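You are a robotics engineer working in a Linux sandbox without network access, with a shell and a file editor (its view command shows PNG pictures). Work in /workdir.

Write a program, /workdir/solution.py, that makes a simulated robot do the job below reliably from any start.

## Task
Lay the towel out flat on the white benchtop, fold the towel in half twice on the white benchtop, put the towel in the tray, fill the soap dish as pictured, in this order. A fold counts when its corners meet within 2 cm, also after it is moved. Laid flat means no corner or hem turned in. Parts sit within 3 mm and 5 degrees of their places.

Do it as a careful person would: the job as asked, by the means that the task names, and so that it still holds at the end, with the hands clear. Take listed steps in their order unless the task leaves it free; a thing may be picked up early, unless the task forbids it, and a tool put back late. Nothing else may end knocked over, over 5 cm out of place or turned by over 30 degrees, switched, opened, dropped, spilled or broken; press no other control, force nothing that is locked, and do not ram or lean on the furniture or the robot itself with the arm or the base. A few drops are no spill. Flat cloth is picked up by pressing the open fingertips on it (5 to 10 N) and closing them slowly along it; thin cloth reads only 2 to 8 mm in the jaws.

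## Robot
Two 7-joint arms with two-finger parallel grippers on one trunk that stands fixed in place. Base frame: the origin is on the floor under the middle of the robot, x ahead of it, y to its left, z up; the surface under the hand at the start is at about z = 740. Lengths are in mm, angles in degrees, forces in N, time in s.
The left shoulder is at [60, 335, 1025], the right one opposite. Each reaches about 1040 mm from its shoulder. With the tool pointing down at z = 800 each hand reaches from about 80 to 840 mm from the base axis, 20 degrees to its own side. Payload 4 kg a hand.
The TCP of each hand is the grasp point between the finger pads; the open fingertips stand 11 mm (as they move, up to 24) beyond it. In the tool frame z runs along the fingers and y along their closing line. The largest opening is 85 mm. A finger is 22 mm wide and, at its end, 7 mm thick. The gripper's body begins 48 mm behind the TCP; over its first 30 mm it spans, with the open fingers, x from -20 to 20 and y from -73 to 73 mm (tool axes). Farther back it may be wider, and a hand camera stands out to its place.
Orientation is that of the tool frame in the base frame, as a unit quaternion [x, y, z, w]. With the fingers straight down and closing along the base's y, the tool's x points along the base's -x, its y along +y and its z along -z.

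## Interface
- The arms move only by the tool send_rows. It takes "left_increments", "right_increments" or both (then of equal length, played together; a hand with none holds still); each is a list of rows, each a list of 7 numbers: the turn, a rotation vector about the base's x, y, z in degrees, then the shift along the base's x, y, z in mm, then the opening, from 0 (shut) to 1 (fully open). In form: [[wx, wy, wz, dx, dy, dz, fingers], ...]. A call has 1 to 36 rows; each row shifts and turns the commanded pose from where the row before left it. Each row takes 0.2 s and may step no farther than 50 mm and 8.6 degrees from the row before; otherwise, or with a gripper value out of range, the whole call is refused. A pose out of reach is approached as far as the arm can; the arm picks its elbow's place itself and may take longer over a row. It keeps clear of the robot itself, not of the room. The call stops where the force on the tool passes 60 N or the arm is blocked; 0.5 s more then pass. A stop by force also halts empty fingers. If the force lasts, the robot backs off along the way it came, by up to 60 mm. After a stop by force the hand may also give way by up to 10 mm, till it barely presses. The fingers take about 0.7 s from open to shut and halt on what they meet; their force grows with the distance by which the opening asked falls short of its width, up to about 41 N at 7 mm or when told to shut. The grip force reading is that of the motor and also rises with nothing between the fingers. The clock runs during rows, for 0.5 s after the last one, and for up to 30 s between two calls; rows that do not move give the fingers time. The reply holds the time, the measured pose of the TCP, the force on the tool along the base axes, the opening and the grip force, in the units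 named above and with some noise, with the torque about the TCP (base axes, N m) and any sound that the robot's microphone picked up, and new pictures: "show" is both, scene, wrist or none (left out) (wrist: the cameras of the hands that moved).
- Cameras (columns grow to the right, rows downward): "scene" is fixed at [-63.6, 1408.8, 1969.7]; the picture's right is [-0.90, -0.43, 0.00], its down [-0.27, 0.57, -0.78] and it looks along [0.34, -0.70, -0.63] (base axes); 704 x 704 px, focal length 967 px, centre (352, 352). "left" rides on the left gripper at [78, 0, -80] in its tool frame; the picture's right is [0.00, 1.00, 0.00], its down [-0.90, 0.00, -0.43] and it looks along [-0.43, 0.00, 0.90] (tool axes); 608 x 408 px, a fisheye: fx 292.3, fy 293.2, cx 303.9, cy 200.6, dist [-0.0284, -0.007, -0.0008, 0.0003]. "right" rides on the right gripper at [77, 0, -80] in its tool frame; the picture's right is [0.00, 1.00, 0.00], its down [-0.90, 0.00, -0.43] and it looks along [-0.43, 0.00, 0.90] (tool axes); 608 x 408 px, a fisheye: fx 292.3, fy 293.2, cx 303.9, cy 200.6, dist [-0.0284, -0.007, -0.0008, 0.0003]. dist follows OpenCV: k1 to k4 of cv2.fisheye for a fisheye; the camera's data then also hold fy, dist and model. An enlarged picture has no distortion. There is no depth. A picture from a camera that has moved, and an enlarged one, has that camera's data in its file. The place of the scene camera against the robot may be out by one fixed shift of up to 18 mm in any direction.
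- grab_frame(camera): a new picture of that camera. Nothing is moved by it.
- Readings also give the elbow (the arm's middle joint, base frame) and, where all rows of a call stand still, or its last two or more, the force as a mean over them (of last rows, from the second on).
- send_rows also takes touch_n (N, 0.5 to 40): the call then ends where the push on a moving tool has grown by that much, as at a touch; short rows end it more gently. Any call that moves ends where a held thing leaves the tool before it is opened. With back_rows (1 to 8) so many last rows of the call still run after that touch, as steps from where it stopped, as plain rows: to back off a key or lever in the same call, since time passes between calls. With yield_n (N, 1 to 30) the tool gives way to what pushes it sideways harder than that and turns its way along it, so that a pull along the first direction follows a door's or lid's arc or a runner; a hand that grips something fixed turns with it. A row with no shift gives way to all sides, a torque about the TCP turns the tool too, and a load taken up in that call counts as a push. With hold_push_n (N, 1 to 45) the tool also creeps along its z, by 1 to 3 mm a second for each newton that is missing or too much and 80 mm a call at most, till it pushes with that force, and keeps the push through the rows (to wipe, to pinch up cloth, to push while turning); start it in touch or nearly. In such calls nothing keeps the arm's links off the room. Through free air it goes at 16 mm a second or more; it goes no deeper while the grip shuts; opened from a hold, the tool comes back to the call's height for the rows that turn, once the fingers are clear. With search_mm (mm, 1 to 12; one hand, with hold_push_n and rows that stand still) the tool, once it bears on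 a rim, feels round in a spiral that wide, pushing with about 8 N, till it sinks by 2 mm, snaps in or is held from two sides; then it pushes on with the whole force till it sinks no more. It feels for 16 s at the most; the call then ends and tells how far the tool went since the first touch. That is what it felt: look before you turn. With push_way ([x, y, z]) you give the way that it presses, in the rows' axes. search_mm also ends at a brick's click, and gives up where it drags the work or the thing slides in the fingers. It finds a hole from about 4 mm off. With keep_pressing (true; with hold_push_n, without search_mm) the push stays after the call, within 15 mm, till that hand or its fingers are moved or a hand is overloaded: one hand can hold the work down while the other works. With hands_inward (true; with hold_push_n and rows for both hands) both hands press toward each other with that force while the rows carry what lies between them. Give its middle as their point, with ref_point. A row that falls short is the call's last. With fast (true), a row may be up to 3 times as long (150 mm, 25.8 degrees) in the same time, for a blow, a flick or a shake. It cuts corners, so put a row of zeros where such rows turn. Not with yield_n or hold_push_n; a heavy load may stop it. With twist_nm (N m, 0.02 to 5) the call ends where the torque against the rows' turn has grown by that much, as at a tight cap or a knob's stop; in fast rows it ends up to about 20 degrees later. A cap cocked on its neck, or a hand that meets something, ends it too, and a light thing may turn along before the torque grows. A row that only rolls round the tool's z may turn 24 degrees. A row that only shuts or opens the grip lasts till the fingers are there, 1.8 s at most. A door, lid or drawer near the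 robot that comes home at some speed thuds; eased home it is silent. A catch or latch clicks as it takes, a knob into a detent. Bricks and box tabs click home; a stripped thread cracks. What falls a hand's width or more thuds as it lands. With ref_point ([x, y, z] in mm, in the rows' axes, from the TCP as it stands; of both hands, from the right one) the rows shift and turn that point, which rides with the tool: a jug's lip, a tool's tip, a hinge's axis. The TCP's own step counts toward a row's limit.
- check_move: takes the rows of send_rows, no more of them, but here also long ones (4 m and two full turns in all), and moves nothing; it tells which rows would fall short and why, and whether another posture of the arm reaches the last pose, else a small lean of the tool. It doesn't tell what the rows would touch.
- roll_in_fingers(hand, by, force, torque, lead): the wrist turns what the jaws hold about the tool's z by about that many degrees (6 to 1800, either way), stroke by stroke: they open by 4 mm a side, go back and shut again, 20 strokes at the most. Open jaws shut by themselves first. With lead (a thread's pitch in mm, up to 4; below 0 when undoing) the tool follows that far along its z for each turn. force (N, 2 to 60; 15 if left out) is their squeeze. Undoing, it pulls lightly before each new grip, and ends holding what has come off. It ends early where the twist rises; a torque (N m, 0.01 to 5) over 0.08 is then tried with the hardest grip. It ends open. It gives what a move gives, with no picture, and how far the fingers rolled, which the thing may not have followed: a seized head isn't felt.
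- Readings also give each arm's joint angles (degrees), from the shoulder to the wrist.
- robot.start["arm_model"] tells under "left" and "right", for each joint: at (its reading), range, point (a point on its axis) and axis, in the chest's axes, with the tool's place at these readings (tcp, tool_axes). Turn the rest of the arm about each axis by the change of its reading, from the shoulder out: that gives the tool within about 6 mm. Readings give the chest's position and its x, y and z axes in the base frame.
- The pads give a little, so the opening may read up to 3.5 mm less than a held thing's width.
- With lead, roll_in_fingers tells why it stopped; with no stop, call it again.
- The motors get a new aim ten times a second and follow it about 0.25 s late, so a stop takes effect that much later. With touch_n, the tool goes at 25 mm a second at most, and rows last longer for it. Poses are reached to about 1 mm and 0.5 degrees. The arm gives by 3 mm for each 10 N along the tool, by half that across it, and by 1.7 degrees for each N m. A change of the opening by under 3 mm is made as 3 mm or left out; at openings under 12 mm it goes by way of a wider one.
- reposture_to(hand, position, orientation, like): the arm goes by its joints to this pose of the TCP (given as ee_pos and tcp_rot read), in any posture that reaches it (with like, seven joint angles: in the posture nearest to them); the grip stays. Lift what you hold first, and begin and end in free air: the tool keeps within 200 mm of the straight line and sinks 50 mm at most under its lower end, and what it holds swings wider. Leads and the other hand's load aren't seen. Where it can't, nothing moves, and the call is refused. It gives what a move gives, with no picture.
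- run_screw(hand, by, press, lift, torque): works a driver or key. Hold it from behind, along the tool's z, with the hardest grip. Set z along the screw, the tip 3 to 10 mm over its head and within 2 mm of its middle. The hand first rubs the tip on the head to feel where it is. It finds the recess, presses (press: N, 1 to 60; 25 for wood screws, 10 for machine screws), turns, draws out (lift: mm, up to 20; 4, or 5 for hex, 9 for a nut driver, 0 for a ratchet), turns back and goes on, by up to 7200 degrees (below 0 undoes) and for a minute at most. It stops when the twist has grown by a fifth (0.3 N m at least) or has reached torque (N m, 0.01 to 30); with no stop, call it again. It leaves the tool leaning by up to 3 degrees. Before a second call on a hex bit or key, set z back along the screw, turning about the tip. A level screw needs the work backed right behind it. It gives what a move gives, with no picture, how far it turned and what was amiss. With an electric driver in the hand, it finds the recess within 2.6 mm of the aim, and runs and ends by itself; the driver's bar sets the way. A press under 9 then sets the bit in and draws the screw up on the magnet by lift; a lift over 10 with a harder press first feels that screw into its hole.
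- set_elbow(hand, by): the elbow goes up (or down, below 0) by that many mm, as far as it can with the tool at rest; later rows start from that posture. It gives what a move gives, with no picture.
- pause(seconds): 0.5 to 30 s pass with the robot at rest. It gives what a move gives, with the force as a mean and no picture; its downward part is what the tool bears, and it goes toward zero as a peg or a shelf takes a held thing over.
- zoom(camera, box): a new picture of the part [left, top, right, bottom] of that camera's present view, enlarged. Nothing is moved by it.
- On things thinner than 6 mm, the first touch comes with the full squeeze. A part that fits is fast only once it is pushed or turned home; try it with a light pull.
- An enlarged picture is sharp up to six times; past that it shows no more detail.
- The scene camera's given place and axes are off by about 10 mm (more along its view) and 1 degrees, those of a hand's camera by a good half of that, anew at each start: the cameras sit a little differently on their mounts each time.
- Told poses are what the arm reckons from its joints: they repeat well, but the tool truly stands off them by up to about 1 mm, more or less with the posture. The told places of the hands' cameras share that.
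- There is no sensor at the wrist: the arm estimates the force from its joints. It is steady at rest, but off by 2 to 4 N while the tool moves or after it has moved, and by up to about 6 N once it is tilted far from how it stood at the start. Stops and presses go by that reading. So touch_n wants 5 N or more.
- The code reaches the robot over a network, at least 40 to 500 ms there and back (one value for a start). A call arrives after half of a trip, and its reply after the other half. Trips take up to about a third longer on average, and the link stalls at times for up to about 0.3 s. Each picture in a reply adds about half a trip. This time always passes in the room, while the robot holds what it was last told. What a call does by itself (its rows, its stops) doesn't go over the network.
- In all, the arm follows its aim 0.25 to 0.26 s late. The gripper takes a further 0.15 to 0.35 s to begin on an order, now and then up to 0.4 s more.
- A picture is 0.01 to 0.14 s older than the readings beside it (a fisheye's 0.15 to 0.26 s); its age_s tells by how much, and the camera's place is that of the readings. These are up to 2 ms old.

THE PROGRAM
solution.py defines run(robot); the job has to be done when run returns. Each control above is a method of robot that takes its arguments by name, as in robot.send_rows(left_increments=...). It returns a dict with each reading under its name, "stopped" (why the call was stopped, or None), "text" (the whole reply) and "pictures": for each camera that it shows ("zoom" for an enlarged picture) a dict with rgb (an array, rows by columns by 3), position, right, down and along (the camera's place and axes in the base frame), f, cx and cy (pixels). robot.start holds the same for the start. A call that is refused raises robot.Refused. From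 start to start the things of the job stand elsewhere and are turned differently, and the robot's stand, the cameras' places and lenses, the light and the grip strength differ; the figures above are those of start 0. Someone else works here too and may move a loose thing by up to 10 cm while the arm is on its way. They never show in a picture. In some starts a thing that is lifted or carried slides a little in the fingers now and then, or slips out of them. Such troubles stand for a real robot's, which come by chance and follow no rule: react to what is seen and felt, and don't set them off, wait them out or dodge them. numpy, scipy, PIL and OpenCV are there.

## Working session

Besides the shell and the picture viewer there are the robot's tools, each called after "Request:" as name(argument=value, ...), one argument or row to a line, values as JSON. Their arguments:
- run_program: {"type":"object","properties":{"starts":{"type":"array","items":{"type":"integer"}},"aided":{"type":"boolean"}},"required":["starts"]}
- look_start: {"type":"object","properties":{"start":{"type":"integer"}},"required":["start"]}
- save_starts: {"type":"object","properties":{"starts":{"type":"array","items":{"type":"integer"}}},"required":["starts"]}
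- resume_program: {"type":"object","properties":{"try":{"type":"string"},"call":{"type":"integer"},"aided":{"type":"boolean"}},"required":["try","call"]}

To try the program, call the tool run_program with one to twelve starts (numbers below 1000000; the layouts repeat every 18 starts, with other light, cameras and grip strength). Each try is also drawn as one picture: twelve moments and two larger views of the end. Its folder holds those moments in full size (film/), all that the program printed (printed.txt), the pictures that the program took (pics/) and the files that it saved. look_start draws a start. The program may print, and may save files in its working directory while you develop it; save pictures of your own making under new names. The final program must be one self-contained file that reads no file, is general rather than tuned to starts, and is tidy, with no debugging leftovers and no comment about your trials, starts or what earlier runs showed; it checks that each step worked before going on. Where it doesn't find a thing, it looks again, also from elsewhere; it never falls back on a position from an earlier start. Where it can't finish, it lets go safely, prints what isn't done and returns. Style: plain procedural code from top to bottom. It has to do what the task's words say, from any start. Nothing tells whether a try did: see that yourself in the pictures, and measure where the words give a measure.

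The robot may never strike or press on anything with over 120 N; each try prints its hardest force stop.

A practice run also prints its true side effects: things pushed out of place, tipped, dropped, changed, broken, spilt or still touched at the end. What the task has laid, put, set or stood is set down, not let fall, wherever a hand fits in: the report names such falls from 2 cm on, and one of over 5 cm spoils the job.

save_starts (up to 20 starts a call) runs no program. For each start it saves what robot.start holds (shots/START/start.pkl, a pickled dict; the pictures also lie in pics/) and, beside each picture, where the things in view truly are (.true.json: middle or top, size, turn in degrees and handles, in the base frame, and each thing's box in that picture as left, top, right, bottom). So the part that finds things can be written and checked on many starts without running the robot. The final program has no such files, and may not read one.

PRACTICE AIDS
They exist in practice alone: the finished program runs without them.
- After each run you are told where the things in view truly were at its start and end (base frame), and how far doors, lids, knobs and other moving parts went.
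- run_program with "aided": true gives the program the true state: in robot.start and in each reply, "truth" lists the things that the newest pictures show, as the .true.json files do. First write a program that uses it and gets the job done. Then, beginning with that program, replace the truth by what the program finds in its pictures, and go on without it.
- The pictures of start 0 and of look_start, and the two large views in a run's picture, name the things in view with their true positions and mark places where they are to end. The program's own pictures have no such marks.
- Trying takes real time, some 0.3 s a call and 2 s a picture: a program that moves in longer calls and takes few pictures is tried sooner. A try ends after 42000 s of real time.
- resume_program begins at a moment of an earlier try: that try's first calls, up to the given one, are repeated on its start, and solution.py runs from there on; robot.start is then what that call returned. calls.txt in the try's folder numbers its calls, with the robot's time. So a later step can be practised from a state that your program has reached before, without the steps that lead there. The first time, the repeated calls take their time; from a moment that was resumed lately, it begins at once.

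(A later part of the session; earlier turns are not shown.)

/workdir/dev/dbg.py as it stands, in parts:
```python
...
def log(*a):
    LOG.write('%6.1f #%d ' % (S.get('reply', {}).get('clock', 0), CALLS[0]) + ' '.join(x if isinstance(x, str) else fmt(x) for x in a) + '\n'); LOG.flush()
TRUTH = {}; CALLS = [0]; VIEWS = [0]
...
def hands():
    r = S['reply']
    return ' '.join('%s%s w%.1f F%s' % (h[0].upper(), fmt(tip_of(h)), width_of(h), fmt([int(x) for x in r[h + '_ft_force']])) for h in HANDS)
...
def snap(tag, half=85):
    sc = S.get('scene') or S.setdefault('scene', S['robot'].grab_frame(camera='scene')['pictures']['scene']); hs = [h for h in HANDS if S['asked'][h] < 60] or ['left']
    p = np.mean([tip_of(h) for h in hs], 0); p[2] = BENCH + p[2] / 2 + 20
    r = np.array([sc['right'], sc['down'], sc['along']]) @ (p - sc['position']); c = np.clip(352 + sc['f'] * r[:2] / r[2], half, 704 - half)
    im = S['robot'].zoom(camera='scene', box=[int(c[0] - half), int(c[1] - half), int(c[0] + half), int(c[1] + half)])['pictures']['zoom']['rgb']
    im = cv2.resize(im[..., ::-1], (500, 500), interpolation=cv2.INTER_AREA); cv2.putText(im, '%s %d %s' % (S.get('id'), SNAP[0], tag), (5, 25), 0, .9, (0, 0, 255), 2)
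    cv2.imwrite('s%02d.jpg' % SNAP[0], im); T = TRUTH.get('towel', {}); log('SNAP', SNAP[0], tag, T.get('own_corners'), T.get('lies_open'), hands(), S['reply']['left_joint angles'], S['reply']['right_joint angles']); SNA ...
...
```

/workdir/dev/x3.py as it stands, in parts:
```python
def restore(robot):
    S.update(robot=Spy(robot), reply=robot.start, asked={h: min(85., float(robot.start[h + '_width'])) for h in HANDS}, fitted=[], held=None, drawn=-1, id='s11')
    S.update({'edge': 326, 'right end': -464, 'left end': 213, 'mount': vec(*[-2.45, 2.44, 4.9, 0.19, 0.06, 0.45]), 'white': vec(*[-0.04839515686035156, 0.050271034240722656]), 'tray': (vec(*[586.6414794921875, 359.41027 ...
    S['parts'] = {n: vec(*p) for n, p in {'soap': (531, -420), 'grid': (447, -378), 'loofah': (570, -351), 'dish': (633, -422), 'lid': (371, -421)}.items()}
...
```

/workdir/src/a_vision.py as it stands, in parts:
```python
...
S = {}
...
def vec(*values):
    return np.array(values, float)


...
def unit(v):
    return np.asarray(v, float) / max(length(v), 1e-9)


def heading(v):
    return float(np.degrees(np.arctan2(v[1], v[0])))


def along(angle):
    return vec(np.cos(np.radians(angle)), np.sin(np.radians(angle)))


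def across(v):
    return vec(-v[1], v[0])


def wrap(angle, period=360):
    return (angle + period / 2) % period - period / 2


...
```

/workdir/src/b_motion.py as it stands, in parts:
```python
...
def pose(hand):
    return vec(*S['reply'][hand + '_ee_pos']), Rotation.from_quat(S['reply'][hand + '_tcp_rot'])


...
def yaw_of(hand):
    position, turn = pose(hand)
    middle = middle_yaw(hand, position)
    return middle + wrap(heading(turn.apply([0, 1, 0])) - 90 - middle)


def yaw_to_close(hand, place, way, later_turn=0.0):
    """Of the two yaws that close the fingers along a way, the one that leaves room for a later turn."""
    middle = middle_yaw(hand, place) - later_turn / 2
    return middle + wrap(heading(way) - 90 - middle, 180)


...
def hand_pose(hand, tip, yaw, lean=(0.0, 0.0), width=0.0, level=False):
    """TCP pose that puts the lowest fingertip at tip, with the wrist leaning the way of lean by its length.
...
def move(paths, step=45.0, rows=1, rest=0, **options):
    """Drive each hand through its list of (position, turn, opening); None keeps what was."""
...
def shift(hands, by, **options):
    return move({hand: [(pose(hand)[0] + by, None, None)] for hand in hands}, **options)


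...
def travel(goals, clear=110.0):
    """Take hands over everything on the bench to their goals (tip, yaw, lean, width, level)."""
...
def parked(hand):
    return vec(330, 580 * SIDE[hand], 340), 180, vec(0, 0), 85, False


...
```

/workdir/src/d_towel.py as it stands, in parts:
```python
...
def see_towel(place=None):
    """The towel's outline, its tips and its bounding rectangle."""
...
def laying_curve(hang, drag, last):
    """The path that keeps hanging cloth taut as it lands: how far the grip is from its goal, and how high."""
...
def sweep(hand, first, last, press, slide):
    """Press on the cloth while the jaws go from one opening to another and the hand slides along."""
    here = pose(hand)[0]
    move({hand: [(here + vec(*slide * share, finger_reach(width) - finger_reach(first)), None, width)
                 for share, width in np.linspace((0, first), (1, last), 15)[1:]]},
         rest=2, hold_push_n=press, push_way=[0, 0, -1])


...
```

```bash
cd /workdir; cat src/d_towel.py
```

```text
# ---------------------------------------------------------------- the towel

PINCH = dict(outer=6.0, width=36.0, inset=14.0, press=7.0)


def work_middle():
    return vec(S['edge'] + 170, S['left end'] - 255)


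def see_towel(place=None):
    """The towel's outline, its tips and its bounding rectangle."""
    clear_view()
    place = work_middle() if place is None else place
    low, high = vec(S['edge'] - 40, place[1] - 440), vec(S['edge'] + 520, place[1] + 520)
    for height in (320, 450):
        whole, near = (plan_view(picture, low, high, 4, 1.0) for picture in look_down(place, height))
        view = np.where(np.isnan(near), whole, near)
        outline = biggest_outline(cloth_mask(cv2.GaussianBlur(view, (0, 0), 1.0)), low, 1.0)
        if outline is not None and cv2.contourArea(outline) > 8000:
            edges = np.hypot(*slopes(view, 1.2))
            S['towel'], S['view'] = outline, (view, low)
            return dict(fit_rectangle(outline), outline=outline, corners=find_corners(outline, edges[..., 2], low),
                        edges=edges.max(-1), low=low)
    raise GiveUp('the towel is not to be seen')


def holds_cloth(hand):
    return S['asked'][hand] == 0 and width_of(hand) > 0.9


def check_holds(hands):
    for hand in hands:
        if not holds_cloth(hand):
            raise Mishap(f'the {hand} hand does not hold the towel')


def pinch(spots, height=14.0, leans=None, level=True, press=7.0):
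    """Press open fingertips on the cloth and close them. A spot is (place, yaw, opening, slide while closing)."""
    other = {hand: next((spots[h][0] for h in spots if h != hand), None) for hand in spots}
    leans = leans or {hand: lean_at(hand, spots[hand][0], other[hand]) for hand in spots}
    goals = {hand: (vec(*place, height), yaw, leans[hand], width, level)
             for hand, (place, yaw, width, _) in spots.items()}
    apart = {hand: (tip + vec(0, 70 * SIDE[hand] * (len(spots) - 1), 60), *rest) for hand, (tip, *rest) in goals.items()}
    if len(spots) == 2 and length(other['left'] - other['right']) < 170:
        travel(apart, clear=90)
        move({hand: [(*hand_pose(hand, *goal), None)] for hand, goal in goals.items()}, step=30)
    else:
        travel(goals, clear=90)
    for hand in spots:
        for _ in range(3):
            shift([hand], vec(0, 0, -4 - tip_of(hand)[2]), step=5, touch_n=6)
            if tip_of(hand)[2] < 22:
                break
    move({hand: [(pose(hand)[0] + vec(*spots[hand][3], 0), None, 0)] for hand in spots},
         rows=7, rest=2, hold_push_n=press, push_way=[0, 0, -1])
    check_holds(spots)


def corner_spot(hand, corner, way, later_turn=0.0, deeper=0.0):
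    """How to pinch a corner with the fingers closing along the hem that runs the given way."""
    hem = max(corner['legs'], key=lambda leg: leg @ way)
    inward = across(hem) * np.sign(across(hem) @ corner['inward'])
    width = PINCH['width'] + deeper
    place = corner['point'] + hem * (PINCH['outer'] + width / 2) + inward * (PINCH['inset'] + deeper / 2)
    return place, yaw_to_close(hand, place, hem, later_turn), width, hem * (width / 2 - 3)


def carry(stations, step=45.0, **options):
    """Take held cloth through stations, each a dict of hand: (tip, yaw)."""
    paths = {hand: [] for hand in stations[0]}
    for station in stations:
        for hand, (tip, yaw) in station.items():
            other = next((station[h][0] for h in station if h != hand), None)
            paths[hand].append((*hand_pose(hand, tip, yaw, lean_at(hand, tip, other)), None))
    stopped = move(paths, step, **options)
    check_holds(paths)
    return stopped


def release(hands, outward=0):
    """Open and rise. With outward, the hands part as they open, which smooths out what they had gathered."""
    slide = PINCH['width'] / 2 * outward
    move({hand: [(pose(hand)[0] + [0, SIDE[hand] * slide, 0], None, PINCH['width'] + 4)] for hand in hands},
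         rows=5, rest=1)
    shift(hands, vec(0, 0, 50), step=20)


def clear_view():
    """The left hand goes out of the way, unless it holds the towel."""
    if not holds_cloth('left') and length(tip_of('left') - parked('left')[0]) > 50:
        travel({'left': parked('left')})


def laying_curve(hang, drag, last):
    """The path that keeps hanging cloth taut as it lands: how far the grip is from its goal, and how high."""
    curve = [(hang + drag, hang + 5)]
    for share in (0.03, 0.1, 0.2, 0.35, 0.5, 0.7):
        pull, hanging = 0.8 * share * hang, (1 - share) * hang
        ahead = share * hang + pull * np.arcsinh(hanging / pull)
        height = np.hypot(hanging, pull) - pull
        curve.append((hang - ahead + drag * height / hang, max(height, last + 8)))
    return curve + [(0, last)]


def draw_flat(holds, way, hang, drag, last=7.0):
    """Lower hanging cloth while drawing it along way. A hold is a hand's last place and its yaw."""
    def station(back, height):
        return {hand: (vec(*(place - way * back), height), yaw) for hand, (place, yaw) in holds.items()}

    top = max(hang + 30, tip_of(next(iter(holds)))[2])
    carry([station(hang + drag + 15, top), station(hang + drag + 15, hang + 30)], 35)
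    carry([station(*point) for point in laying_curve(hang, drag, last)], 30)


def farthest_tip(towel, place):
    return max(towel['corners'], key=lambda corner: length(corner['point'] - place) + 25 * corner['sure'])


def draw_out(corner, misses):
    """Hang the towel from the left hand and draw it out, so that its lowest corner lies bare. The hand holds on."""
    travel({'right': parked('right')})
    sideways = across(corner['point'] - SHOULDER['left'][:2])
    hem = max(corner['legs'], key=lambda leg: abs(leg @ sideways))
    pinch({'left': corner_spot('left', corner, hem, deeper=min(8 * misses, 24))}, 65)
    start, yaw, middle = tip_of('left'), yaw_of('left'), work_middle()
    carry([{'left': (start + [0, 0, 60], yaw)}, {'left': (vec(*(start[:2] + middle) / 2, 260), yaw)},
           {'left': (vec(*middle, 500), 150)}])
    draw_flat({'left': (vec(middle[0], S['left end'] + 130), 150)}, vec(0, 1), DIAGONAL - 30, 85, last=42)


def lay_by_two(hang, way, widest, top):
    """Hang the towel from both hands, pull it taut between them, and draw it out along way."""
    left, right = tip_of('left')[:2], tip_of('right')[:2]
    start, bearing = (left + right) / 2, heading(left - right)
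    turn = wrap(90 - bearing)
    yaws = {hand: yaw_of(hand) for hand in HANDS}
    slack = min(length(left - right), widest - 40) - 15

    def holds(middle, share, apart):
        return {hand: (middle + SIDE[hand] * apart / 2 * along(bearing + turn * share), yaws[hand] + turn * share)
                for hand in HANDS}

    def station(middle, height, share):
        return {hand: (vec(*place, height), yaw) for hand, (place, yaw) in holds(middle, share, slack).items()}

    carry([station(start, 60, 0), station((start + work_middle()) / 2, top / 2, 0)]
          + [station(work_middle(), top, share) for share in np.linspace(0, 1, 2 + int(abs(turn) / 30))])
    taut = shift(['right'], vec(0, slack - widest, 0), step=5, touch_n=6)
    span = length(tip_of('left') - tip_of('right')) - (10 if taut else 0)
    end = work_middle() + way * (SHORT / 2 - 9 if hang > 250 else 95)
    draw_flat(holds(end, 1, span), way, hang, 100 if way[0] > 0 else 35)
    return span


def spread(corners, places):
    """Pinch these ends of a long hem (the left hand may hold its end already) and lay the towel out from it."""
    hem = unit(places['left'] - places['right'])
    turn = wrap(90 - heading(hem))
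    surest = max(corners.values(), key=lambda corner: corner['sure'])
    way = vec(np.sign(across(hem) @ surest['inward']), 0)
    top = SHORT + 40 if len(corners) == 2 and min(c['sure'] for c in corners.values()) > 0.3 else 440
    pinch({hand: corner_spot(hand, corner, -SIDE[hand] * hem, turn) for hand, corner in corners.items()}, 25)
    lay_by_two(SHORT - PINCH['inset'], way, LONG - 45, top)
    S['drawn'] = way[0]
    release(HANDS, 1)


def untangle(towel, misses):
    """Find a corner, then the one opposite, then one next to them, and lay the towel out by a long hem."""
    tips = [corner for corner in towel['corners'] if within_grasp(corner)] or towel['corners']
    near = [corner for corner in tips if corner['point'][1] > work_middle()[1] - 90] or tips
    tail = max(near, key=lambda corner: corner['sure'] + 0.001 * corner['point'][1])
    for _ in range(3):
        if holds_cloth('left'):
            release(['left'])
        draw_out(tail, misses)
        held = tip_of('left')[:2]
        tail = farthest_tip(see_towel(), held)
        if length(tail['point'] - held) > 385:
            break
    pinch({'right': corner_spot('right', tail, unit(held - tail['point']))}, 25)
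    lay_by_two(240, vec(-1, 0), DIAGONAL - 30, 380)
    held, other = tip_of('left')[:2], tip_of('right')[:2]
    release(['right'])
    towel = see_towel()
    tips = [corner for corner in towel['corners'] if corner['sure'] > 0.25 and corner['point'][0] > held[0] + 110]

    def hem_end(corner):
        return max((held, other), key=lambda end: length(end - corner['point']))

    apex = max(tips, key=lambda c: edge_share(towel, c['point'], hem_end(c)) + 0.2 * c['sure'], default=None)
    if apex and hem_end(apex) is held:
        spread({'right': apex}, {'left': held, 'right': apex['point']})
        return
    release(['left'])
    if apex:
        tail = min(towel['corners'], key=lambda corner: length(corner['point'] - other + (0, 30)) - 130 * corner['sure'])
        spread({'left': apex, 'right': tail}, {'left': apex['point'], 'right': tail['point']})


def four_corners(towel):
    """The tips nearest to the corners of the bounding rectangle, in turn round it, starting along a long side."""
    u, v = towel['way'] * towel['size'][1] / 2, across(towel['way']) * towel['size'][0] / 2
    return [min(towel['corners'], key=lambda corner: length(corner['point'] - towel['middle'] - place))
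            for place in (u + v, v - u, -u - v, u - v)]


def is_flat(towel):
    corners = four_corners(towel)
    sides = [length(a['point'] - b['point']) for a, b in zip(corners, corners[1:] + corners[:1])]
    return (cv2.contourArea(towel['outline']) > 0.935 * SHORT * LONG and all(c['square'] for c in corners)
            and all(0.92 * full < side < full + 8 for side, full in zip(sides, (LONG, SHORT) * 2)))


def within_grasp(corner):
    """Whether a corner lies on the bare bench, clear of the tray."""
    point = corner['point']
    return (S['edge'] + 2 < point[0] < S['edge'] + 370
            and cv2.pointPolygonTest(tray_outline(), tuple(map(float, point)), True) < -12)


def best_hem(towel):
    """The two bare corners that most surely end a long hem, by hand, or None. Not the hem held last, if it can be helped."""
    corners = [corner for corner in towel['corners'] if within_grasp(corner)]
    hems = []
    for a in corners:
        for b in corners:
            hem = a['point'] - b['point']
            straight = min(max(leg @ unit(hem) * sign for leg in c['legs']) for c, sign in ((a, -1), (b, 1)))
            if hem[1] > 0 and straight > 0.93 and LONG - 45 < length(hem) < LONG + 6:
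                fresh = (a['inward'][0] + b['inward'][0]) * S['drawn'] > 0
                bare = min(edge_share(towel, a['point'], b['point']), edge_share(towel, b['point'], a['point']))
                hems.append((min(a['sure'], b['sure']) * bare ** 3 * (2.5 if fresh else 1), {'left': a, 'right': b}))
    merit, hem = max(hems, key=lambda hem: hem[0], default=(0, None))
    return hem if merit > 0.2 else None


def put_towel_down():
    """After a mishap: whichever hands still hold the towel lay it on the bench and let go."""
    holding = [hand for hand in HANDS if holds_cloth(hand)]
    empty = [hand for hand in HANDS if hand not in holding]
    if empty:
        grip(empty, 50, rows=2)
        travel({hand: parked(hand) for hand in empty})
    if holding:
        middle = np.mean([tip_of(hand) for hand in holding], axis=0)
        aside = work_middle() - middle[:2]
        shift(holding, vec(*aside, max(0, 60 - middle[2])) if middle[2] > 30 else vec(0, 0, 0), step=30, touch_n=25)
        shift(holding, vec(0, 0, min(0, 30 - min(tip_of(hand)[2] for hand in holding))), step=30, touch_n=25)
        release(holding)


def lay_flat():
    """Look, take hold of the best corners and lay the towel out, until it lies flat."""
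    misses = 0
    for _ in range(ROUNDS):
        try:
            towel = see_towel()
            if is_flat(towel):
                return towel
            hem = best_hem(towel)
            if hem:
                spread(hem, {hand: corner['point'] for hand, corner in hem.items()})
            else:
                untangle(towel, misses)
            misses = 0
        except Mishap:
            misses += 1
            put_towel_down()
    raise GiveUp('the towel does not lie flat')


FOLD = dict(first=28.0, second=42.0, third=76.0, inset=17.0, inset2=22.0, stretch=3.0, tilt=80.0, last=40.0)


def crease_pose(point, way, yaw, tilt, lean):
    """TCP pose with the shut fingertips at point. The wrist leads along way by tilt and leans across it by lean."""
    turn = (Rotation.from_rotvec(vec(*across(way), 0) * tilt, degrees=True)
            * Rotation.from_rotvec(vec(*way, 0) * -lean, degrees=True)
            * Rotation.from_euler('yz', [180, heading(way) + yaw], degrees=True))
    return point + [0, 0, BENCH] - turn.apply([0, 0, finger_reach(0)]), turn


def take_crease(way, stretch=0.0):
    """Note how the hands hold a crease that is to be drawn along way. Gives the crease's middle."""
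    middle = (tip_of('left') + tip_of('right'))[:2] / 2
    S['crease'] = {}
    for hand in HANDS:
        aside = (tip_of(hand)[:2] - middle) @ across(way)
        yaw = 90 + 180 * round(wrap(yaw_of(hand) - heading(way) - 90) / 180)
        lean = np.degrees(np.arcsin(pose(hand)[1].apply([0, 0, -1])[:2] @ across(way)))
        S['crease'][hand] = aside + np.sign(aside) * stretch / 2, yaw, lean
    return middle


def carry_crease(stations, step=30.0):
    """Move both hands with the crease they hold. A station is its middle, height, way and tilt."""
    move({hand: [(*crease_pose(vec(*(place + across(way) * aside), height), way, yaw, tilt, lean), None)
                 for place, height, way, tilt in stations] for hand, (aside, yaw, lean) in S['crease'].items()}, step)
    check_holds(HANDS)


def lay_crease(end, way, hang, drag, last, tilt):
    """Lay down what hangs from the crease, drawing it along way till the crease lies at end, and let go.

    The wrists lead by tilt as the cloth lands: then its layers bend little, and do not shift on each other.
    """
    carry_crease([(end - way * (hang + drag), hang + 50, way, tilt)], 30)
    carry_crease([(end - way * back, height, way, tilt * np.interp(height, (20, 110), (0.5, 1)))
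                  for back, height in laying_curve(hang, drag, last)], 25)
    grip(HANDS, 26, rows=3, rest=1)
    move({hand: [(pose(hand)[0] + vec(*(way * 18), 10), None, None), (pose(hand)[0] + vec(*(way * 30), 90), None, 42)]
          for hand in HANDS}, 20)


def line_ends(towel, through, way, inset):
    """Where a line through the towel comes within inset of its outline, by hand; way points to the left hand."""
    steps = np.arange(0, 260.0)
    return {hand: through + SIDE[hand] * way * (max(s for s in steps if cv2.pointPolygonTest(
        towel['outline'], tuple(map(float, through + SIDE[hand] * way * s)), False) > 0 or s == 0) - inset)
            for hand in HANDS}


def fold_lengthwise(towel):
    """Pinch both ends of the long middle line, so that the halves hang together, and lay them down."""
    a, b, c, d = (corner['point'] for corner in four_corners(towel))
    line = unit(a + d - b - c) * np.sign((a + d - b - c)[1])
    places = line_ends(towel, (a + b + c + d) / 4, line, FOLD['inset'])
    pinch({hand: (places[hand], yaw_to_close(hand, places[hand], across(line), 90 - heading(line)), FOLD['first'], vec(0, 0))
           for hand in HANDS})
    middle = take_crease(across(line))
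    carry_crease([(middle, SHORT / 2 + 35, across(line), 0)], 20)
    lay_crease(vec(max(S['edge'] + 35, 370), S['left end'] - 230), vec(-1, 0), SHORT / 2 - 8, 35, 12, 0)


def fold_across(towel):
    """Pinch both sides of the strip's middle, so that its halves hang together, and lay them down."""
    way = towel['way'] * np.sign(towel['way'][1])
    places = line_ends(towel, towel['middle'], -across(way), FOLD['inset2'])
    pinch({hand: (places[hand], 90 + heading(way), FOLD['second'], vec(0, 0)) for hand in HANDS}, 20,
          {'left': across(way) * -7, 'right': across(way) * 30})
    middle = take_crease(way, FOLD['stretch'])
    carry_crease([(middle, LONG / 2 + 30, way, 0)], 25)
    lay_crease(vec(middle[0], 25), vec(0, 1), LONG / 2 - 10, 25, 20, FOLD['tilt'])
    move({'left': [(pose('left')[0] + vec(40, 60, 40), None, None)]})


def sweep(hand, first, last, press, slide):
    """Press on the cloth while the jaws go from one opening to another and the hand slides along."""
    here = pose(hand)[0]
    move({hand: [(here + vec(*slide * share, finger_reach(width) - finger_reach(first)), None, width)
                 for share, width in np.linspace((0, first), (1, last), 15)[1:]]},
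         rest=2, hold_push_n=press, push_way=[0, 0, -1])


def put_in_tray(towel):
    """Gather all four layers beside their corners, and lay the towel along the tray."""
    nose = towel['way'] * np.sign(towel['way'][1])
    side, width = -across(nose), FOLD['third']
    ahead = towel['size'][1] / 2 - 42
    place = line_ends(towel, towel['middle'] - nose * ahead, side, 14 + width / 2)['left']
    travel({'right': parked('right')})
    travel({'left': (vec(*place, 30), heading(nose), vec(0, 0), width, True)}, clear=70)
    shift(['left'], vec(0, 0, -34), step=5, touch_n=6)
    sweep('left', width, 0, 7, vec(0, 0))
    snap('pinched', 60)
    middle, bearing = S['tray']
    nose, side = -along(bearing), along(bearing + 90)
    end = middle - nose * ahead + side * 66
    start, yaw = tip_of('left')[:2], yaw_of('left')

    def station(place, height, yaw, lean=vec(0, 0)):
        return (*hand_pose('left', vec(*place, height), yaw, lean), None)

    way = unit(side - 0.4 * nose)
    move({'left': [station(start, 60, yaw), station(start + vec(-50, 40), 200, yaw),
                   station((start + end) / 2 - (30, 0), 210, (yaw + bearing + 180) / 2),
                   station(end - way * 110, 200, bearing + 180)]}, 25)
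    snap('over', 110)
    curve = [station(end - way * back, height + 6, bearing + 180) for back, height in laying_curve(100, 10, 32)]
    move({'left': curve[:3]}, 20); snap('landing', 90)
    move({'left': curve[3:] + [station(end, 38, bearing + 180, side * -12)]}, 20); snap('low', 70)
    shift(['left'], vec(0, 0, -34), step=5, touch_n=6); snap('down', 70)
    sweep('left', 18, width, 4, side * -(width / 2 - 9 + 12)); snap('open', 70)
    shift(['left'], vec(0, 0, 110), step=20)
```

```bash
cd /workdir; cat dev/dbg.py dev/st11.py dev/x3b.py dev/build.sh dev/last.sh; echo ------; sed -n '/^def over/,$p;' runs/024_start11/solution.py | head -120; ls runs; nproc
```

```text
# ======== dev harness
import pickle, traceback, functools
LOG = open('log.txt', 'w')
NM = {'soap': 'round soap', 'grid': 'drain grid', 'loofah': 'loofah pad', 'dish': 'soap dish', 'lid': 'dish lid'}
def fmt(v):
    if isinstance(v, dict): return '{' + ' '.join('%s:%s' % (k, fmt(x)) for k, x in v.items() if k not in ('rgb', 'outline', 'corners', 'legs', 'flaws', 'edges', 'low')) + '}' if 'rgb' not in v else 'pic'
    if isinstance(v, np.ndarray) and v.size > 12: return 'arr'
    if isinstance(v, (list, tuple, np.ndarray)): return '(' + ','.join(fmt(x) for x in v) + ')'
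    if isinstance(v, (float, np.floating)): return '%.2f' % v if abs(v) < 3 else '%.1f' % v if abs(v) < 100 else '%.0f' % v
    if isinstance(v, Rotation): return 'R'
    return str(v)
def log(*a):
    LOG.write('%6.1f #%d ' % (S.get('reply', {}).get('clock', 0), CALLS[0]) + ' '.join(x if isinstance(x, str) else fmt(x) for x in a) + '\n'); LOG.flush()
TRUTH = {}; CALLS = [0]; VIEWS = [0]
class Spy:
    def __init__(self, robot): self.r = robot; self.start = robot.start; self.Refused = robot.Refused; self.see(robot.start)
    def see(self, r):
        for t in r.get('truth', []) or []: TRUTH[t['name']] = t
    def __getattr__(self, n):
        f = getattr(self.r, n)
        def g(**k):
            r = f(**k); self.see(r)
            if n != 'grab_frame': CALLS[0] += 1
            if r.get('stopped') and 'touch_n' not in k: log('STOP', r['stopped'])
            return r
        return g
def hands():
    r = S['reply']
    return ' '.join('%s%s w%.1f F%s' % (h[0].upper(), fmt(tip_of(h)), width_of(h), fmt([int(x) for x in r[h + '_ft_force']])) for h in HANDS)
def spy(name, show_args=True, show_hands=False):
    f = globals()[name]
    def g(*a, **k):
        if show_args == 2: log('>', name, a)
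        try: r = f(*a, **k)
        except Exception as e:
            if not getattr(e, 'seen', 0): log('!!', name, repr(e), hands(), S['reply']['left_joint angles'], S['reply']['right_joint angles']); e.seen = 1
            raise
        if show_args != 2: log(name, a if show_args else '', '->', r, hands() if show_hands else '')
        return r
    globals()[name] = g
def towel_hook():
    f = globals()['see_towel']
    def g(*a, **k):
        t = f(*a, **k); view, low = S['view']; T = TRUTH.get('towel', {})
        G = np.nan_to_num(view); im = np.exp(np.stack([G[..., 2] - G[..., 1], G[..., 2], G[..., 2] + G[..., 0]], -1)) - 10
        im = im.clip(0, 255).astype(np.uint8)[::-1, ::-1].copy(); H, W = im.shape[:2]
        px = lambda p: (int(W - 1 - (p[1] - low[1])), int(H - 1 - (p[0] - low[0])))
        for i, c in enumerate(T.get('own_corners', [])): cv2.circle(im, px(c), 4, (255, 0, 0), 1); cv2.putText(im, 'c%d' % i + (' z%d' % (c[2] - 740) if c[2] > 745 else ''), (px(c)[0] + 6, px(c)[1] + 22), 0, .55, (255, 0, 0), 2)
        for c in t['corners']: cv2.putText(im, '%.2f' % c['sure'], (px(c['point'])[0] + 6, px(c['point'])[1] - 6), 0, .6, (0, 110, 0), 2)
        cv2.putText(im, '%s v%d t%d %s gap%.0f' % (S.get('id', ''), VIEWS[0], S['reply']['clock'], fmt(t['size']), t['gap']), (150, 25), 0, .8, (0, 0, 255), 2)
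        cv2.imwrite('v%02d.jpg' % VIEWS[0], im[30:, 130:-100] if 0 else im[:, 130:-100])
        pickle.dump(dict(view=view.astype(np.float16), low=low, truth=T, left=tip_of('left'), holds=holds_cloth('left'), edge=S['edge'], tray=S['tray']), open('v%02d.pkl' % VIEWS[0], 'wb'))
        log('VIEW', VIEWS[0], 'size', t['size'], 'gap', t['gap'], 'true', T.get('own_corners'), T.get('lies_open'), [(c['point'], c['sure']) for c in t['corners'] if c['sure'] > .1]); VIEWS[0] += 1
        return t
    globals()['see_towel'] = g
towel_hook()
for n in ['pinch', 'lay_by_two', 'is_flat']: spy(n, True, True)
for n in ['measure', 'fit_mount']: spy(n, n == 'measure')
for n in ['move_part', 'insert_part', 'spread', 'untangle', 'draw_out', 'put_towel_down', 'release']: spy(n, 2)
for n in ['pick_part', 'offset_in_hand']: spy(n, True, True)
spy('carry', False, True)
def layout(robot):
    p = np.array(robot.start['left_ee_pos'][:2])
    T = {t['name']: t for t in robot.start.get('truth', [])}
    if 'towel' not in T: return -1
    return {573:0, 638:1, 572:2, 570:3, 469:4, 444:5, 628:6, 538:7, 627:8, 532:9, 585:10, 555:11, 452:12, 513:13, 500:14, 554:15, 355:16, 511:17}.get(int(T['towel']['centre'][0]), -1)
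SNAP = [0]
def snap(tag, half=85):
    sc = S.get('scene') or S.setdefault('scene', S['robot'].grab_frame(camera='scene')['pictures']['scene']); hs = [h for h in HANDS if S['asked'][h] < 60] or ['left']
    p = np.mean([tip_of(h) for h in hs], 0); p[2] = BENCH + p[2] / 2 + 20
    r = np.array([sc['right'], sc['down'], sc['along']]) @ (p - sc['position']); c = np.clip(352 + sc['f'] * r[:2] / r[2], half, 704 - half)
    im = S['robot'].zoom(camera='scene', box=[int(c[0] - half), int(c[1] - half), int(c[0] + half), int(c[1] + half)])['pictures']['zoom']['rgb']
    im = cv2.resize(im[..., ::-1], (500, 500), interpolation=cv2.INTER_AREA); cv2.putText(im, '%s %d %s' % (S.get('id'), SNAP[0], tag), (5, 25), 0, .9, (0, 0, 255), 2)
    cv2.imwrite('s%02d.jpg' % SNAP[0], im); T = TRUTH.get('towel', {}); log('SNAP', SNAP[0], tag, T.get('own_corners'), T.get('lies_open'), hands(), S['reply']['left_joint angles'], S['reply']['right_joint angles']); SNAP[0] += 1
def snap_after(name):
    f = globals()[name]
    def g(*a, **k):
        r = f(*a, **k)
        if S.get('snap'): snap(name)
        return r
    globals()[name] = g
for n in ['carry_crease', 'lay_crease']: snap_after(n)

def restore(robot):
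    S.update(robot=Spy(robot), reply=robot.start, asked={h: min(85., float(robot.start[h + '_width'])) for h in HANDS}, fitted=[], held=None, drawn=-1, id='s11')
    S.update({'edge': 326, 'right end': -464, 'left end': 213, 'mount': vec(*[-2.45, 2.44, 4.9, 0.19, 0.06, 0.45]), 'white': vec(*[-0.04839515686035156, 0.050271034240722656]), 'tray': (vec(*[586.6414794921875, 359.4102783203125]), 15.94539737701416), 'dish home': vec(*(646, -150))})
    S['parts'] = {n: vec(*p) for n, p in {'soap': (531, -420), 'grid': (447, -378), 'loofah': (570, -351), 'dish': (633, -422), 'lid': (371, -421)}.items()}
H = 'right'
def tell(tag):
    T = S['robot'].zoom(camera='scene', box=[200, 200, 500, 500]); log('SNAP 0', tag, TRUTH['towel']['own_corners'], hands())
def run(robot):
    restore(robot)
    try:
        t = see_towel(); m, w = t['middle'], -t['way'] * np.sign(t['way'][1]); v = across(w)
        tip = m + w * t['size'][1] / 2 + v * t['size'][0] / 2; d = unit(w + v); width = 72
        place = tip - d * (32 + width / 2)
        travel({H: (vec(*place, 34), yaw_to_close(H, place, d), vec(0, 0), width, True)}, clear=70)
        shift([H], vec(0, 0, -38), step=5, touch_n=6); log('touch', hands())
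        sweep(H, width, 0, 7, vec(0, 0)); snap('pinched', 55)
        end = tip - d * 41 + vec(-20, 90)
        to = lambda p, h: (vec(*p, BENCH + h + 24), None, None)
        move({H: [to(place - d * 10, 60), to(place - d * 60, 140), to(end - d * 150, 215)]}, 25); snap('lifted', 75)
        curve = [to(end + d * (18 - b), h + 8) for b, h in laying_curve(150, 12, 40)]
        move({H: curve[:4]}, 20); snap('landing', 70)
        move({H: curve[4:]}, 20); snap('low', 60)
        move({H: [to(end + d * 8, 34), to(end, 26)]}, 10)
        shift([H], vec(0, 0, -25), step=5, touch_n=6); snap('down', 55)
        sweep(H, 18, width, 5, d * -(width / 2 - 9)); snap('open', 55)
        shift([H], vec(0, 0, 110), step=20); tell('free')
        see_towel()
    except Exception as e:
        log(repr(e), hands(), S['reply']['left_joint angles'], S['reply']['right_joint angles']); print(repr(e))
cat src/a_vision.py src/b_motion.py src/c_parts.py src/d_towel.py src/e_run.py ${1:+dev/dbg.py dev/$1.py} > solution.py
python -m pyflakes solution.py 2>/dev/null || python -c "import ast;ast.parse(open('solution.py').read())"
R=${1:-$(ls -d runs/* | tail -1)}; date; python - $R <<'P'
import sys,re,numpy as np
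for l in open(sys.argv[1]+'/log.txt'):
    l=l.rstrip()
    m=re.search(r'(SNAP \d+ \w+|VIEW \d+ size \S+ gap \S+) (?:true )?(\(\(.*?\)\))',l)
    if m:
        C=np.array(eval(m.group(2))); D=np.linalg.norm(C[:,None,:2]-C[None,:,:2],axis=2)
        print(l[:6],m.group(1),'max%d'%D.max(),C[:,:2].mean(0).astype(int),' '.join('%d,%d,z%d'%(*(c[:2]-C[:,:2].mean(0)),c[2]-740) for c in C),*re.findall(r'([\d.]+\) w[\d.]+)',l))
    elif '> ' in l and '->' not in l: pass
    else: print(re.sub(r' F\(.*?\)','',re.sub(r'\(\{left.*-> None','',l))[:230])
P
cd $R; python ../../dev/mont.py ../../view/m.png ${2:-5} ${3:-330} $(ls s[0-9]*.jpg v0[1-9].jpg 2>/dev/null)
------
def over(stations, step):
    move({hand: [(*crease_pose(vec(*(place + across(way) * aside), np.interp(tilt[hand], (0, 65), (height, max(height, 30)))), way, yaw, tilt[hand], lean), None)
                 for place, height, way, tilt in stations] for hand, (aside, yaw, lean) in S['crease'].items()}, step)
def fold_over(towel, ridge=25, width=42, short=50, tilts=dict(left=10, right=65)):
    way = -towel['way'] * np.sign(towel['way'][1])
    sides = line_ends(towel, towel['middle'], -across(way), 22)
    ends = {hand: line_ends(towel, sides[hand], -way, 0) for hand in HANDS}
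    pinch({hand: (ends[hand]['left'] + way * ridge, 270 + heading(way), width, way * 16) for hand in HANDS}, 20,
          {'left': across(way) * -28, 'right': across(way) * 9})
    tell('pinched')
    start = take_crease(way, 0)
    end = (ends['left']['right'] + ends['right']['right']) / 2 - way * short
    span = (end - start) @ way
    t = lambda k: {h: k * tilts[h] for h in HANDS}
    over([(start + way * 15, 45, way, t(0)), (start + way * span * .25, 110, way, t(0)), (start + way * span * .55, 160, way, t(.3))], 25); snap('top')
    over([(end - way * 70, 105, way, t(.8)), (end - way * 15, 45, way, t(1)), (end, 20, way, t(1))], 20); snap('end', 60)
    move({h: [(pose(h)[0] + [0, 0, 14 * np.sin(np.radians(tilts[h]))], None, 38)] for h in HANDS}, rows=5, rest=1); snap('open', 60)
    move({h: [(pose(h)[0] - pose(h)[1].apply([0, 0, 60]) + [0, 0, 15], None, None)] for h in HANDS}, step=12); snap('free', 60)
    move({h: [(pose(h)[0] + vec(-40, 40 * SIDE[h], 60), None, None)] for h in HANDS})
def run(robot):
    restore(robot); S['snap'] = 1
    try:
        fold_over(see_towel())
        see_towel()
    except Exception as e:
        log(repr(e), hands(), S['reply']['left_joint angles'], S['reply']['right_joint angles']); print(repr(e))
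002_start0
003_start0
004_start0
005_start16
005_start4
005_start5
006_start12
006_start13
006_start16
006_start17
006_start4
006_start5
007_start0
007_start1
007_start12
007_start15
007_start16
007_start4
007_start5
007_start7
007_start8
008_start0
008_start1
008_start10
008_start11
008_start2
008_start3
008_start4
008_start5
008_start6
008_start7
008_start8
008_start9
009_start0
009_start1
009_start10
009_start11
009_start2
009_start3
009_start4
009_start5
009_start6
009_start7
009_start8
009_start9
010_start0
010_start1
010_start10
010_start11
010_start2
010_start3
010_start4
010_start5
010_start6
010_start7
010_start8
010_start9
011_start11
011_start12
011_start13
011_start14
011_start15
011_start16
011_start17
011_start4
011_start5
011_start6
011_start7
011_start9
012_start7
013_start0
013_start1
013_start10
013_start11
013_start15
013_start2
013_start3
013_start4
013_start5
013_start7
013_start8
013_start9
014_start11
015_start11
016_start11
017_start11
018_start11
019_start11
020_start11
021_start11
022_start11
023_start11
024_start11
025_start11
2
```

```bash
cd /workdir; tail -75 runs/024_start11/solution.py; cat dev/x1.py; cat dev/mock.py
```

```text
def towel_hook():
    f = globals()['see_towel']
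    def g(*a, **k):
        t = f(*a, **k); view, low = S['view']; T = TRUTH.get('towel', {})
        G = np.nan_to_num(view); im = np.exp(np.stack([G[..., 2] - G[..., 1], G[..., 2], G[..., 2] + G[..., 0]], -1)) - 10
        im = im.clip(0, 255).astype(np.uint8)[::-1, ::-1].copy(); H, W = im.shape[:2]
        px = lambda p: (int(W - 1 - (p[1] - low[1])), int(H - 1 - (p[0] - low[0])))
        for i, c in enumerate(T.get('own_corners', [])): cv2.circle(im, px(c), 4, (255, 0, 0), 1); cv2.putText(im, 'c%d' % i + (' z%d' % (c[2] - 740) if c[2] > 745 else ''), (px(c)[0] + 6, px(c)[1] + 22), 0, .55, (255, 0, 0), 2)
        for c in t['corners']: cv2.putText(im, '%.2f' % c['sure'], (px(c['point'])[0] + 6, px(c['point'])[1] - 6), 0, .6, (0, 110, 0), 2)
        cv2.putText(im, '%s v%d t%d %s gap%.0f' % (S.get('id', ''), VIEWS[0], S['reply']['clock'], fmt(t['size']), t['gap']), (150, 25), 0, .8, (0, 0, 255), 2)
        cv2.imwrite('v%02d.jpg' % VIEWS[0], im[30:, 130:-100] if 0 else im[:, 130:-100])
        pickle.dump(dict(view=view.astype(np.float16), low=low, truth=T, left=tip_of('left'), holds=holds_cloth('left'), edge=S['edge'], tray=S['tray']), open('v%02d.pkl' % VIEWS[0], 'wb'))
        log('VIEW', VIEWS[0], 'size', t['size'], 'gap', t['gap'], 'true', T.get('own_corners'), T.get('lies_open'), [(c['point'], c['sure']) for c in t['corners'] if c['sure'] > .1]); VIEWS[0] += 1
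        return t
    globals()['see_towel'] = g
towel_hook()
for n in ['pinch', 'lay_by_two', 'is_flat']: spy(n, True, True)
for n in ['measure', 'fit_mount']: spy(n, n == 'measure')
for n in ['move_part', 'insert_part', 'spread', 'untangle', 'draw_out', 'put_towel_down', 'release']: spy(n, 2)
for n in ['pick_part', 'offset_in_hand']: spy(n, True, True)
spy('carry', False, True)
def layout(robot):
    p = np.array(robot.start['left_ee_pos'][:2])
    T = {t['name']: t for t in robot.start.get('truth', [])}
    if 'towel' not in T: return -1
    return {573:0, 638:1, 572:2, 570:3, 469:4, 444:5, 628:6, 538:7, 627:8, 532:9, 585:10, 555:11, 452:12, 513:13, 500:14, 554:15, 355:16, 511:17}.get(int(T['towel']['centre'][0]), -1)
SNAP = [0]
def snap(tag, half=85):
    sc = S.get('scene') or S.setdefault('scene', S['robot'].grab_frame(camera='scene')['pictures']['scene']); hs = [h for h in HANDS if S['asked'][h] < 60] or ['left']
    p = np.mean([tip_of(h) for h in hs], 0); p[2] = BENCH + p[2] / 2 + 20
    r = np.array([sc['right'], sc['down'], sc['along']]) @ (p - sc['position']); c = np.clip(352 + sc['f'] * r[:2] / r[2], half, 704 - half)
    im = S['robot'].zoom(camera='scene', box=[int(c[0] - half), int(c[1] - half), int(c[0] + half), int(c[1] + half)])['pictures']['zoom']['rgb']
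    im = cv2.resize(im[..., ::-1], (500, 500), interpolation=cv2.INTER_AREA); cv2.putText(im, '%s %d %s' % (S.get('id'), SNAP[0], tag), (5, 25), 0, .9, (0, 0, 255), 2)
    cv2.imwrite('s%02d.jpg' % SNAP[0], im); T = TRUTH.get('towel', {}); log('SNAP', SNAP[0], tag, T.get('own_corners'), T.get('lies_open'), hands(), S['reply']['left_joint angles'], S['reply']['right_joint angles']); SNAP[0] += 1
def snap_after(name):
    f = globals()[name]
    def g(*a, **k):
        r = f(*a, **k)
        if S.get('snap'): snap(name)
        return r
    globals()[name] = g
for n in ['carry_crease', 'lay_crease']: snap_after(n)

def restore(robot):
    S.update(robot=Spy(robot), reply=robot.start, asked={h: min(85., float(robot.start[h + '_width'])) for h in HANDS}, fitted=[], held=None, drawn=-1, id='s11')
    S.update({'edge': 326, 'right end': -464, 'left end': 213, 'mount': vec(*[-2.45, 2.44, 4.9, 0.19, 0.06, 0.45]), 'white': vec(*[-0.04839515686035156, 0.050271034240722656]), 'tray': (vec(*[586.6414794921875, 359.4102783203125]), 15.94539737701416), 'dish home': vec(*(646, -150))})
    S['parts'] = {n: vec(*p) for n, p in {'soap': (531, -420), 'grid': (447, -378), 'loofah': (570, -351), 'dish': (633, -422), 'lid': (371, -421)}.items()}
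def tell(tag):
    T = S['robot'].zoom(camera='scene', box=[200, 200, 500, 500]); log('SNAP 0', tag, TRUTH['towel']['own_corners'], hands())
def over(stations, step):
    move({hand: [(*crease_pose(vec(*(place + across(way) * aside), np.interp(tilt[hand], (0, 65), (height, max(height, 30)))), way, yaw, tilt[hand], lean), None)
                 for place, height, way, tilt in stations] for hand, (aside, yaw, lean) in S['crease'].items()}, step)
def fold_over(towel, ridge=25, width=42, short=50, tilts=dict(left=10, right=65)):
    way = -towel['way'] * np.sign(towel['way'][1])
    sides = line_ends(towel, towel['middle'], -across(way), 22)
    ends = {hand: line_ends(towel, sides[hand], -way, 0) for hand in HANDS}
    pinch({hand: (ends[hand]['left'] + way * ridge, 270 + heading(way), width, way * 16) for hand in HANDS}, 20,
          {'left': across(way) * -28, 'right': across(way) * 9})
    tell('pinched')
    start = take_crease(way, 0)
    end = (ends['left']['right'] + ends['right']['right']) / 2 - way * short
    span = (end - start) @ way
    t = lambda k: {h: k * tilts[h] for h in HANDS}
    over([(start + way * 15, 45, way, t(0)), (start + way * span * .25, 110, way, t(0)), (start + way * span * .55, 160, way, t(.3))], 25); snap('top')
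    over([(end - way * 70, 105, way, t(.8)), (end - way * 15, 45, way, t(1)), (end, 20, way, t(1))], 20); snap('end', 60)
    move({h: [(pose(h)[0] + [0, 0, 14 * np.sin(np.radians(tilts[h]))], None, 38)] for h in HANDS}, rows=5, rest=1); snap('open', 60)
    move({h: [(pose(h)[0] - pose(h)[1].apply([0, 0, 60]) + [0, 0, 15], None, None)] for h in HANDS}, step=12); snap('free', 60)
    move({h: [(pose(h)[0] + vec(-40, 40 * SIDE[h], 60), None, None)] for h in HANDS})
def run(robot):
    restore(robot); S['snap'] = 1
    try:
        fold_over(see_towel())
        see_towel()
    except Exception as e:
        log(repr(e), hands(), S['reply']['left_joint angles'], S['reply']['right_joint angles']); print(repr(e))
for n in ['fold_lengthwise', 'fold_across', 'put_in_tray']: spy(n, 2)
spy('look_in_dish')
ROUNDS = 4
VAR = [dict(slide=1., deep=34., scoop=0.), dict(slide=1., deep=34., scoop=12.), dict(slide=0., deep=40., scoop=0.)]
def run(robot):
    k = layout(robot); S['id'] = 's%d' % k
    n = [0,1,2,3,4,5,7,8,9,10,11,15].index(k)
    try:
        get_ready(Spy(robot)); log('ready', S['edge'], S['right end'], S['left end'], S['parts'])
        make_room(); log('room', S['parts'])
        t = lay_flat(); print('FLAT', VIEWS[0])
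        if n % 2: FOLD.update(tilt=30., bias1=2., bias2=1.)
        S['snap'] = 1; fold_lengthwise(t)
        fold_across(see_towel())
        FOLD.update(VAR[n // 2 % 3], tilt=0.); log('VAR', n // 2 % 3)
        tray = S['tray']; S['tray'] = (vec(S['edge'] + 160, work_middle()[1] + 70), 0.)
        try: put_in_tray(see_towel())
        finally: S['tray'] = tray
        FOLD.update(VAR[(n // 2 + 1) % 3]); log('VAR', (n // 2 + 1) % 3)
        put_in_tray(see_towel())
        see_towel(S['tray'][0] - (0, 200))
    except Exception as e:
        log(traceback.format_exc()); print(repr(e))
    try:
        S['snap'] = 0; put_towel_down(); clear_view()
        put_dish_back()
        fill_dish(); print('FILLED')
    except Exception as e:
        log(traceback.format_exc()); print(repr(e))
import pickle, json, sys, glob
src=''.join(open(f).read() for f in sorted(glob.glob('src/*.py')))
exec(src)
def log(*a): pass
def hands(): return ''
class Mock:
    class Refused(Exception): pass
    def __init__(s,k):
        s.start=pickle.load(open(f'shots/{k}/start.pkl','rb')); s.t=0; s.worst=0; s.near=999; s.lean=0; s.minx=999
        s.P={h:hand_pose(h,(400,300*SIDE[h],300),180) for h in HANDS}; s.w={h:85. for h in HANDS}
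    def reply(s,stopped=None):
        r=dict(stopped=stopped,clock=s.t)
        for h in HANDS: r[h+'_ee_pos']=list(s.P[h][0]); r[h+'_tcp_rot']=list(s.P[h][1].as_quat()); r[h+'_width']=max(s.w[h],4)
        return r
    def send_rows(s,**k):
        n=len(k.get('left_increments') or k.get('right_increments')); assert 1<=n<=36
        for i in range(n):
            s.t+=.2
            for h in HANDS:
                if h+'_increments' not in k: continue
                r=np.array(k[h+'_increments'][i]); assert length(r[:3])<=8.6 and length(r[3:6])<=50 and 0<=r[6]<=1,r
                p,R=s.P[h]; p=p+r[3:6]; R=Rotation.from_rotvec(r[:3],degrees=True)*R; s.P[h]=(p,R); s.w[h]=85*r[6]
                wr=p-R.apply([0,0,310]); s.worst=max(s.worst,length(wr-SHOULDER[h])); s.lean=max(s.lean,np.degrees(np.arccos(-R.as_matrix()[2,2].clip(-1,1)))); s.minx=min(s.minx,wr[0])
                if 'touch_n' in k and r[5]<0 and (p+R.apply([0,0,finger_reach(s.w[h])]))[2]<BENCH+4: return s.reply('touch')
            seg=[[s.P[h][0]-s.P[h][1].apply([0,0,d]) for d in (0,100,200,310)] for h in HANDS]
            s.near=min(s.near,min(length(a-b) for a in seg[0] for b in seg[1]))
        s.t+=.5
        return s.reply()
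def corner(p,a,b): return dict(point=np.array(p,float),legs=(along(a),along(b)),inward=unit(along(a)+along(b)),sure=1.)
def setup(k):
    T={t['name']:t for t in json.load(open(f'shots/{k}/pics/000_scene.true.json'))['things']}
    for f in ('left','right'): T.update({t['name']:t for t in json.load(open(f'shots/{k}/pics/000_{f}.true.json'))['things']})
    S.clear(); S['edge']=T['white benchtop']['top'][0]-375; m=Mock(k)
    S.update(robot=m,reply=m.reply(),asked={h:85. for h in HANDS},parts={},fitted=[],held=None,drawn=-1); S['dish home']=vec(*T['soap dish']['centre'][:2])
    S['tray']=(vec(*T['wash tray']['top'][:2]),wrap(T['wash tray']['yaw']+90,180)); S['left end']=float(tray_outline()[:,1].min()); S['right end']=T['white benchtop']['top'][1]-525
    return m,T
def rep(m,tag):
    o='%s r%.0f n%.0f l%.0f x%.0f'%(tag,m.worst,m.near,m.lean,m.minx); m.worst=0; m.near=999; m.lean=0; m.minx=999; return o
if __name__=='__main__':
  for k in range(18):
    m,T=setup(k); M=work_middle(); o=[]
    travel({h:parked(h) for h in HANDS})
    look=lambda: (grip(HANDS,40),clear_view(),travel({'right':(vec(M[0]-50,M[1],320),180,vec(-13,0),85,False)}))
    def rect(c,a,b,w):
        u=along(w); P=[c+u*i*b/2+across(u)*j*a/2 for i,j in ((1,1),(1,-1),(-1,-1),(-1,1))]
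        return dict(middle=c,way=u,size=vec(a,b),corners=[corner(p,0,90) for p in P],outline=np.float32(P))
    cp=globals().setdefault('cp0',crease_pose); LOGS=[]
    def crease_pose(hand,point,way,yaw,tilt,lean,width=0.):
        p,R=cp(hand,point,way,yaw,tilt,lean,width); z=-R.apply([0,0,1])
        if 60<point[2]<205 and tilt>60: LOGS.append((hand[0],round(np.degrees(np.arctan2(z[:2]@way,z[2]))),round(np.degrees(np.arcsin(z[:2]@across(way))))))
        return p,R
    rep0=globals().setdefault('rep0',rep)
    def rep(m,tag):
        o=rep0(m,tag)+' '+' '.join('%s%d-%d/%d'%(h,max(t for g,t,l in LOGS if g==h),min(t for g,t,l in LOGS if g==h),max(abs(l) for g,t,l in LOGS if g==h)) for h in 'lr' if LOGS); LOGS.clear(); return o
    look(); rep(m,''); fold_lengthwise(rect(M+(5,-8),300,400,93)); o.append(rep(m,'f1')); x=tip_of('right')[0]+45+72
    look(); fold_across(rect(vec(x,M[1]),155,400,91)); o.append(rep(m,'f2')); c=vec(x,S['left end']-365)
    look(); put_in_tray(rect(c,155,205,92)); o.append(rep(m,'tray'))
    print(k,' | '.join(o),int(m.t))
```

```bash
cd /workdir; cat > dev/x3b.py <<'E'
def tell(tag):
    T = S['robot'].zoom(camera='scene', box=[200, 200, 500, 500]); log('SNAP 0', tag, TRUTH['towel']['own_corners'], hands())
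def run(robot):
    restore(robot)
    try:
        t = see_towel(); m, w = t['middle'], -t['way'] * np.sign(t['way'][1]); v = across(w)
        tip = m + w * t['size'][1] / 2 + v * t['size'][0] / 2; d = unit(w + v)
        H = 'right'; width = 60
        place = tip - d * (30 + width / 2)
        travel({H: (vec(*place, 34), yaw_to_close(H, place, d, 90), vec(0, 0), width, True)}, clear=70)
        shift([H], vec(0, 0, -38), step=5, touch_n=6); tell('touch')
        P = dict(hold_push_n=5, push_way=[0, 0, -1])
        shift([H], vec(*w * 50, 0), step=10, **P); tell('dragged')
        p, R = pose(H)
        move({H: [(p + vec(*(along(a - 90) * 70 - along(-90) * 70), 0), Rotation.from_euler('z', a, degrees=True) * R, None) for a in range(15, 91, 15)]}, step=10, **P); tell('turned')
        shift([H], vec(-100, 120, 0), step=10, **P); tell('dragged2')
        shift([H], vec(0, 0, 90), step=20); tell('free')
        t = see_towel(); m, w = t['middle'], t['way'] * np.sign(t['way'][0]); v = across(w)
        tip = m + w * t['size'][1] / 2 + v * t['size'][0] / 2; d = unit(w + v)
        H = 'left'; width = 84
        place = tip - d * (36 + width / 2)
        travel({'right': parked('right')})
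        travel({H: (vec(*place, 34), yaw_to_close(H, place, d), vec(0, 0), width, True)}, clear=70)
        shift([H], vec(0, 0, -38), step=5, touch_n=6); log('touch', hands())
        sweep(H, width, 0, 7, vec(0, 0)); snap('pinched', 55)
        middle, bearing = S['tray']; w2 = along(bearing); v2 = across(w2); d2 = unit(w2 + v2)
        end = middle + w2 * t['size'][1] / 2 + v2 * t['size'][0] / 2 - d2 * 45
        yaw = yaw_of(H); yaw2 = yaw + wrap(heading(d2) - heading(d))
        to = lambda p, h, y: (*hand_pose(H, vec(*p, h), y), None)
        move({H: [to(place - d * 10, 60, yaw), to(place - d * 60, 140, yaw), to(place - d * 100, 235, yaw), to(end - d2 * 150, 240, yaw2)]}, 25); snap('lifted', 85)
        curve = [to(end + d2 * (18 - b), h + 14, yaw2) for b, h in laying_curve(150, 12, 40)]
        move({H: curve[:4]}, 20); snap('landing', 75)
        move({H: curve[4:]}, 20); snap('low', 70)
        move({H: [to(end + d2 * 8, 40, yaw2), to(end, 32, yaw2)]}, 10)
        shift([H], vec(0, 0, -28), step=5, touch_n=6); snap('down', 65)
        sweep(H, 18, width, 5, d2 * -(width / 2 - 9)); snap('open', 65)
        shift([H], vec(0, 0, 110), step=20); tell('free')
        see_towel(S['tray'][0] - (60, 180))
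    except Exception as e:
        log(repr(e), hands(), S['reply']['left_joint angles'], S['reply']['right_joint angles']); print(repr(e))
E
cat dev/st11.py dev/x3b.py > dev/x3.py; sh dev/build.sh x3
```

```text
(no output)
```

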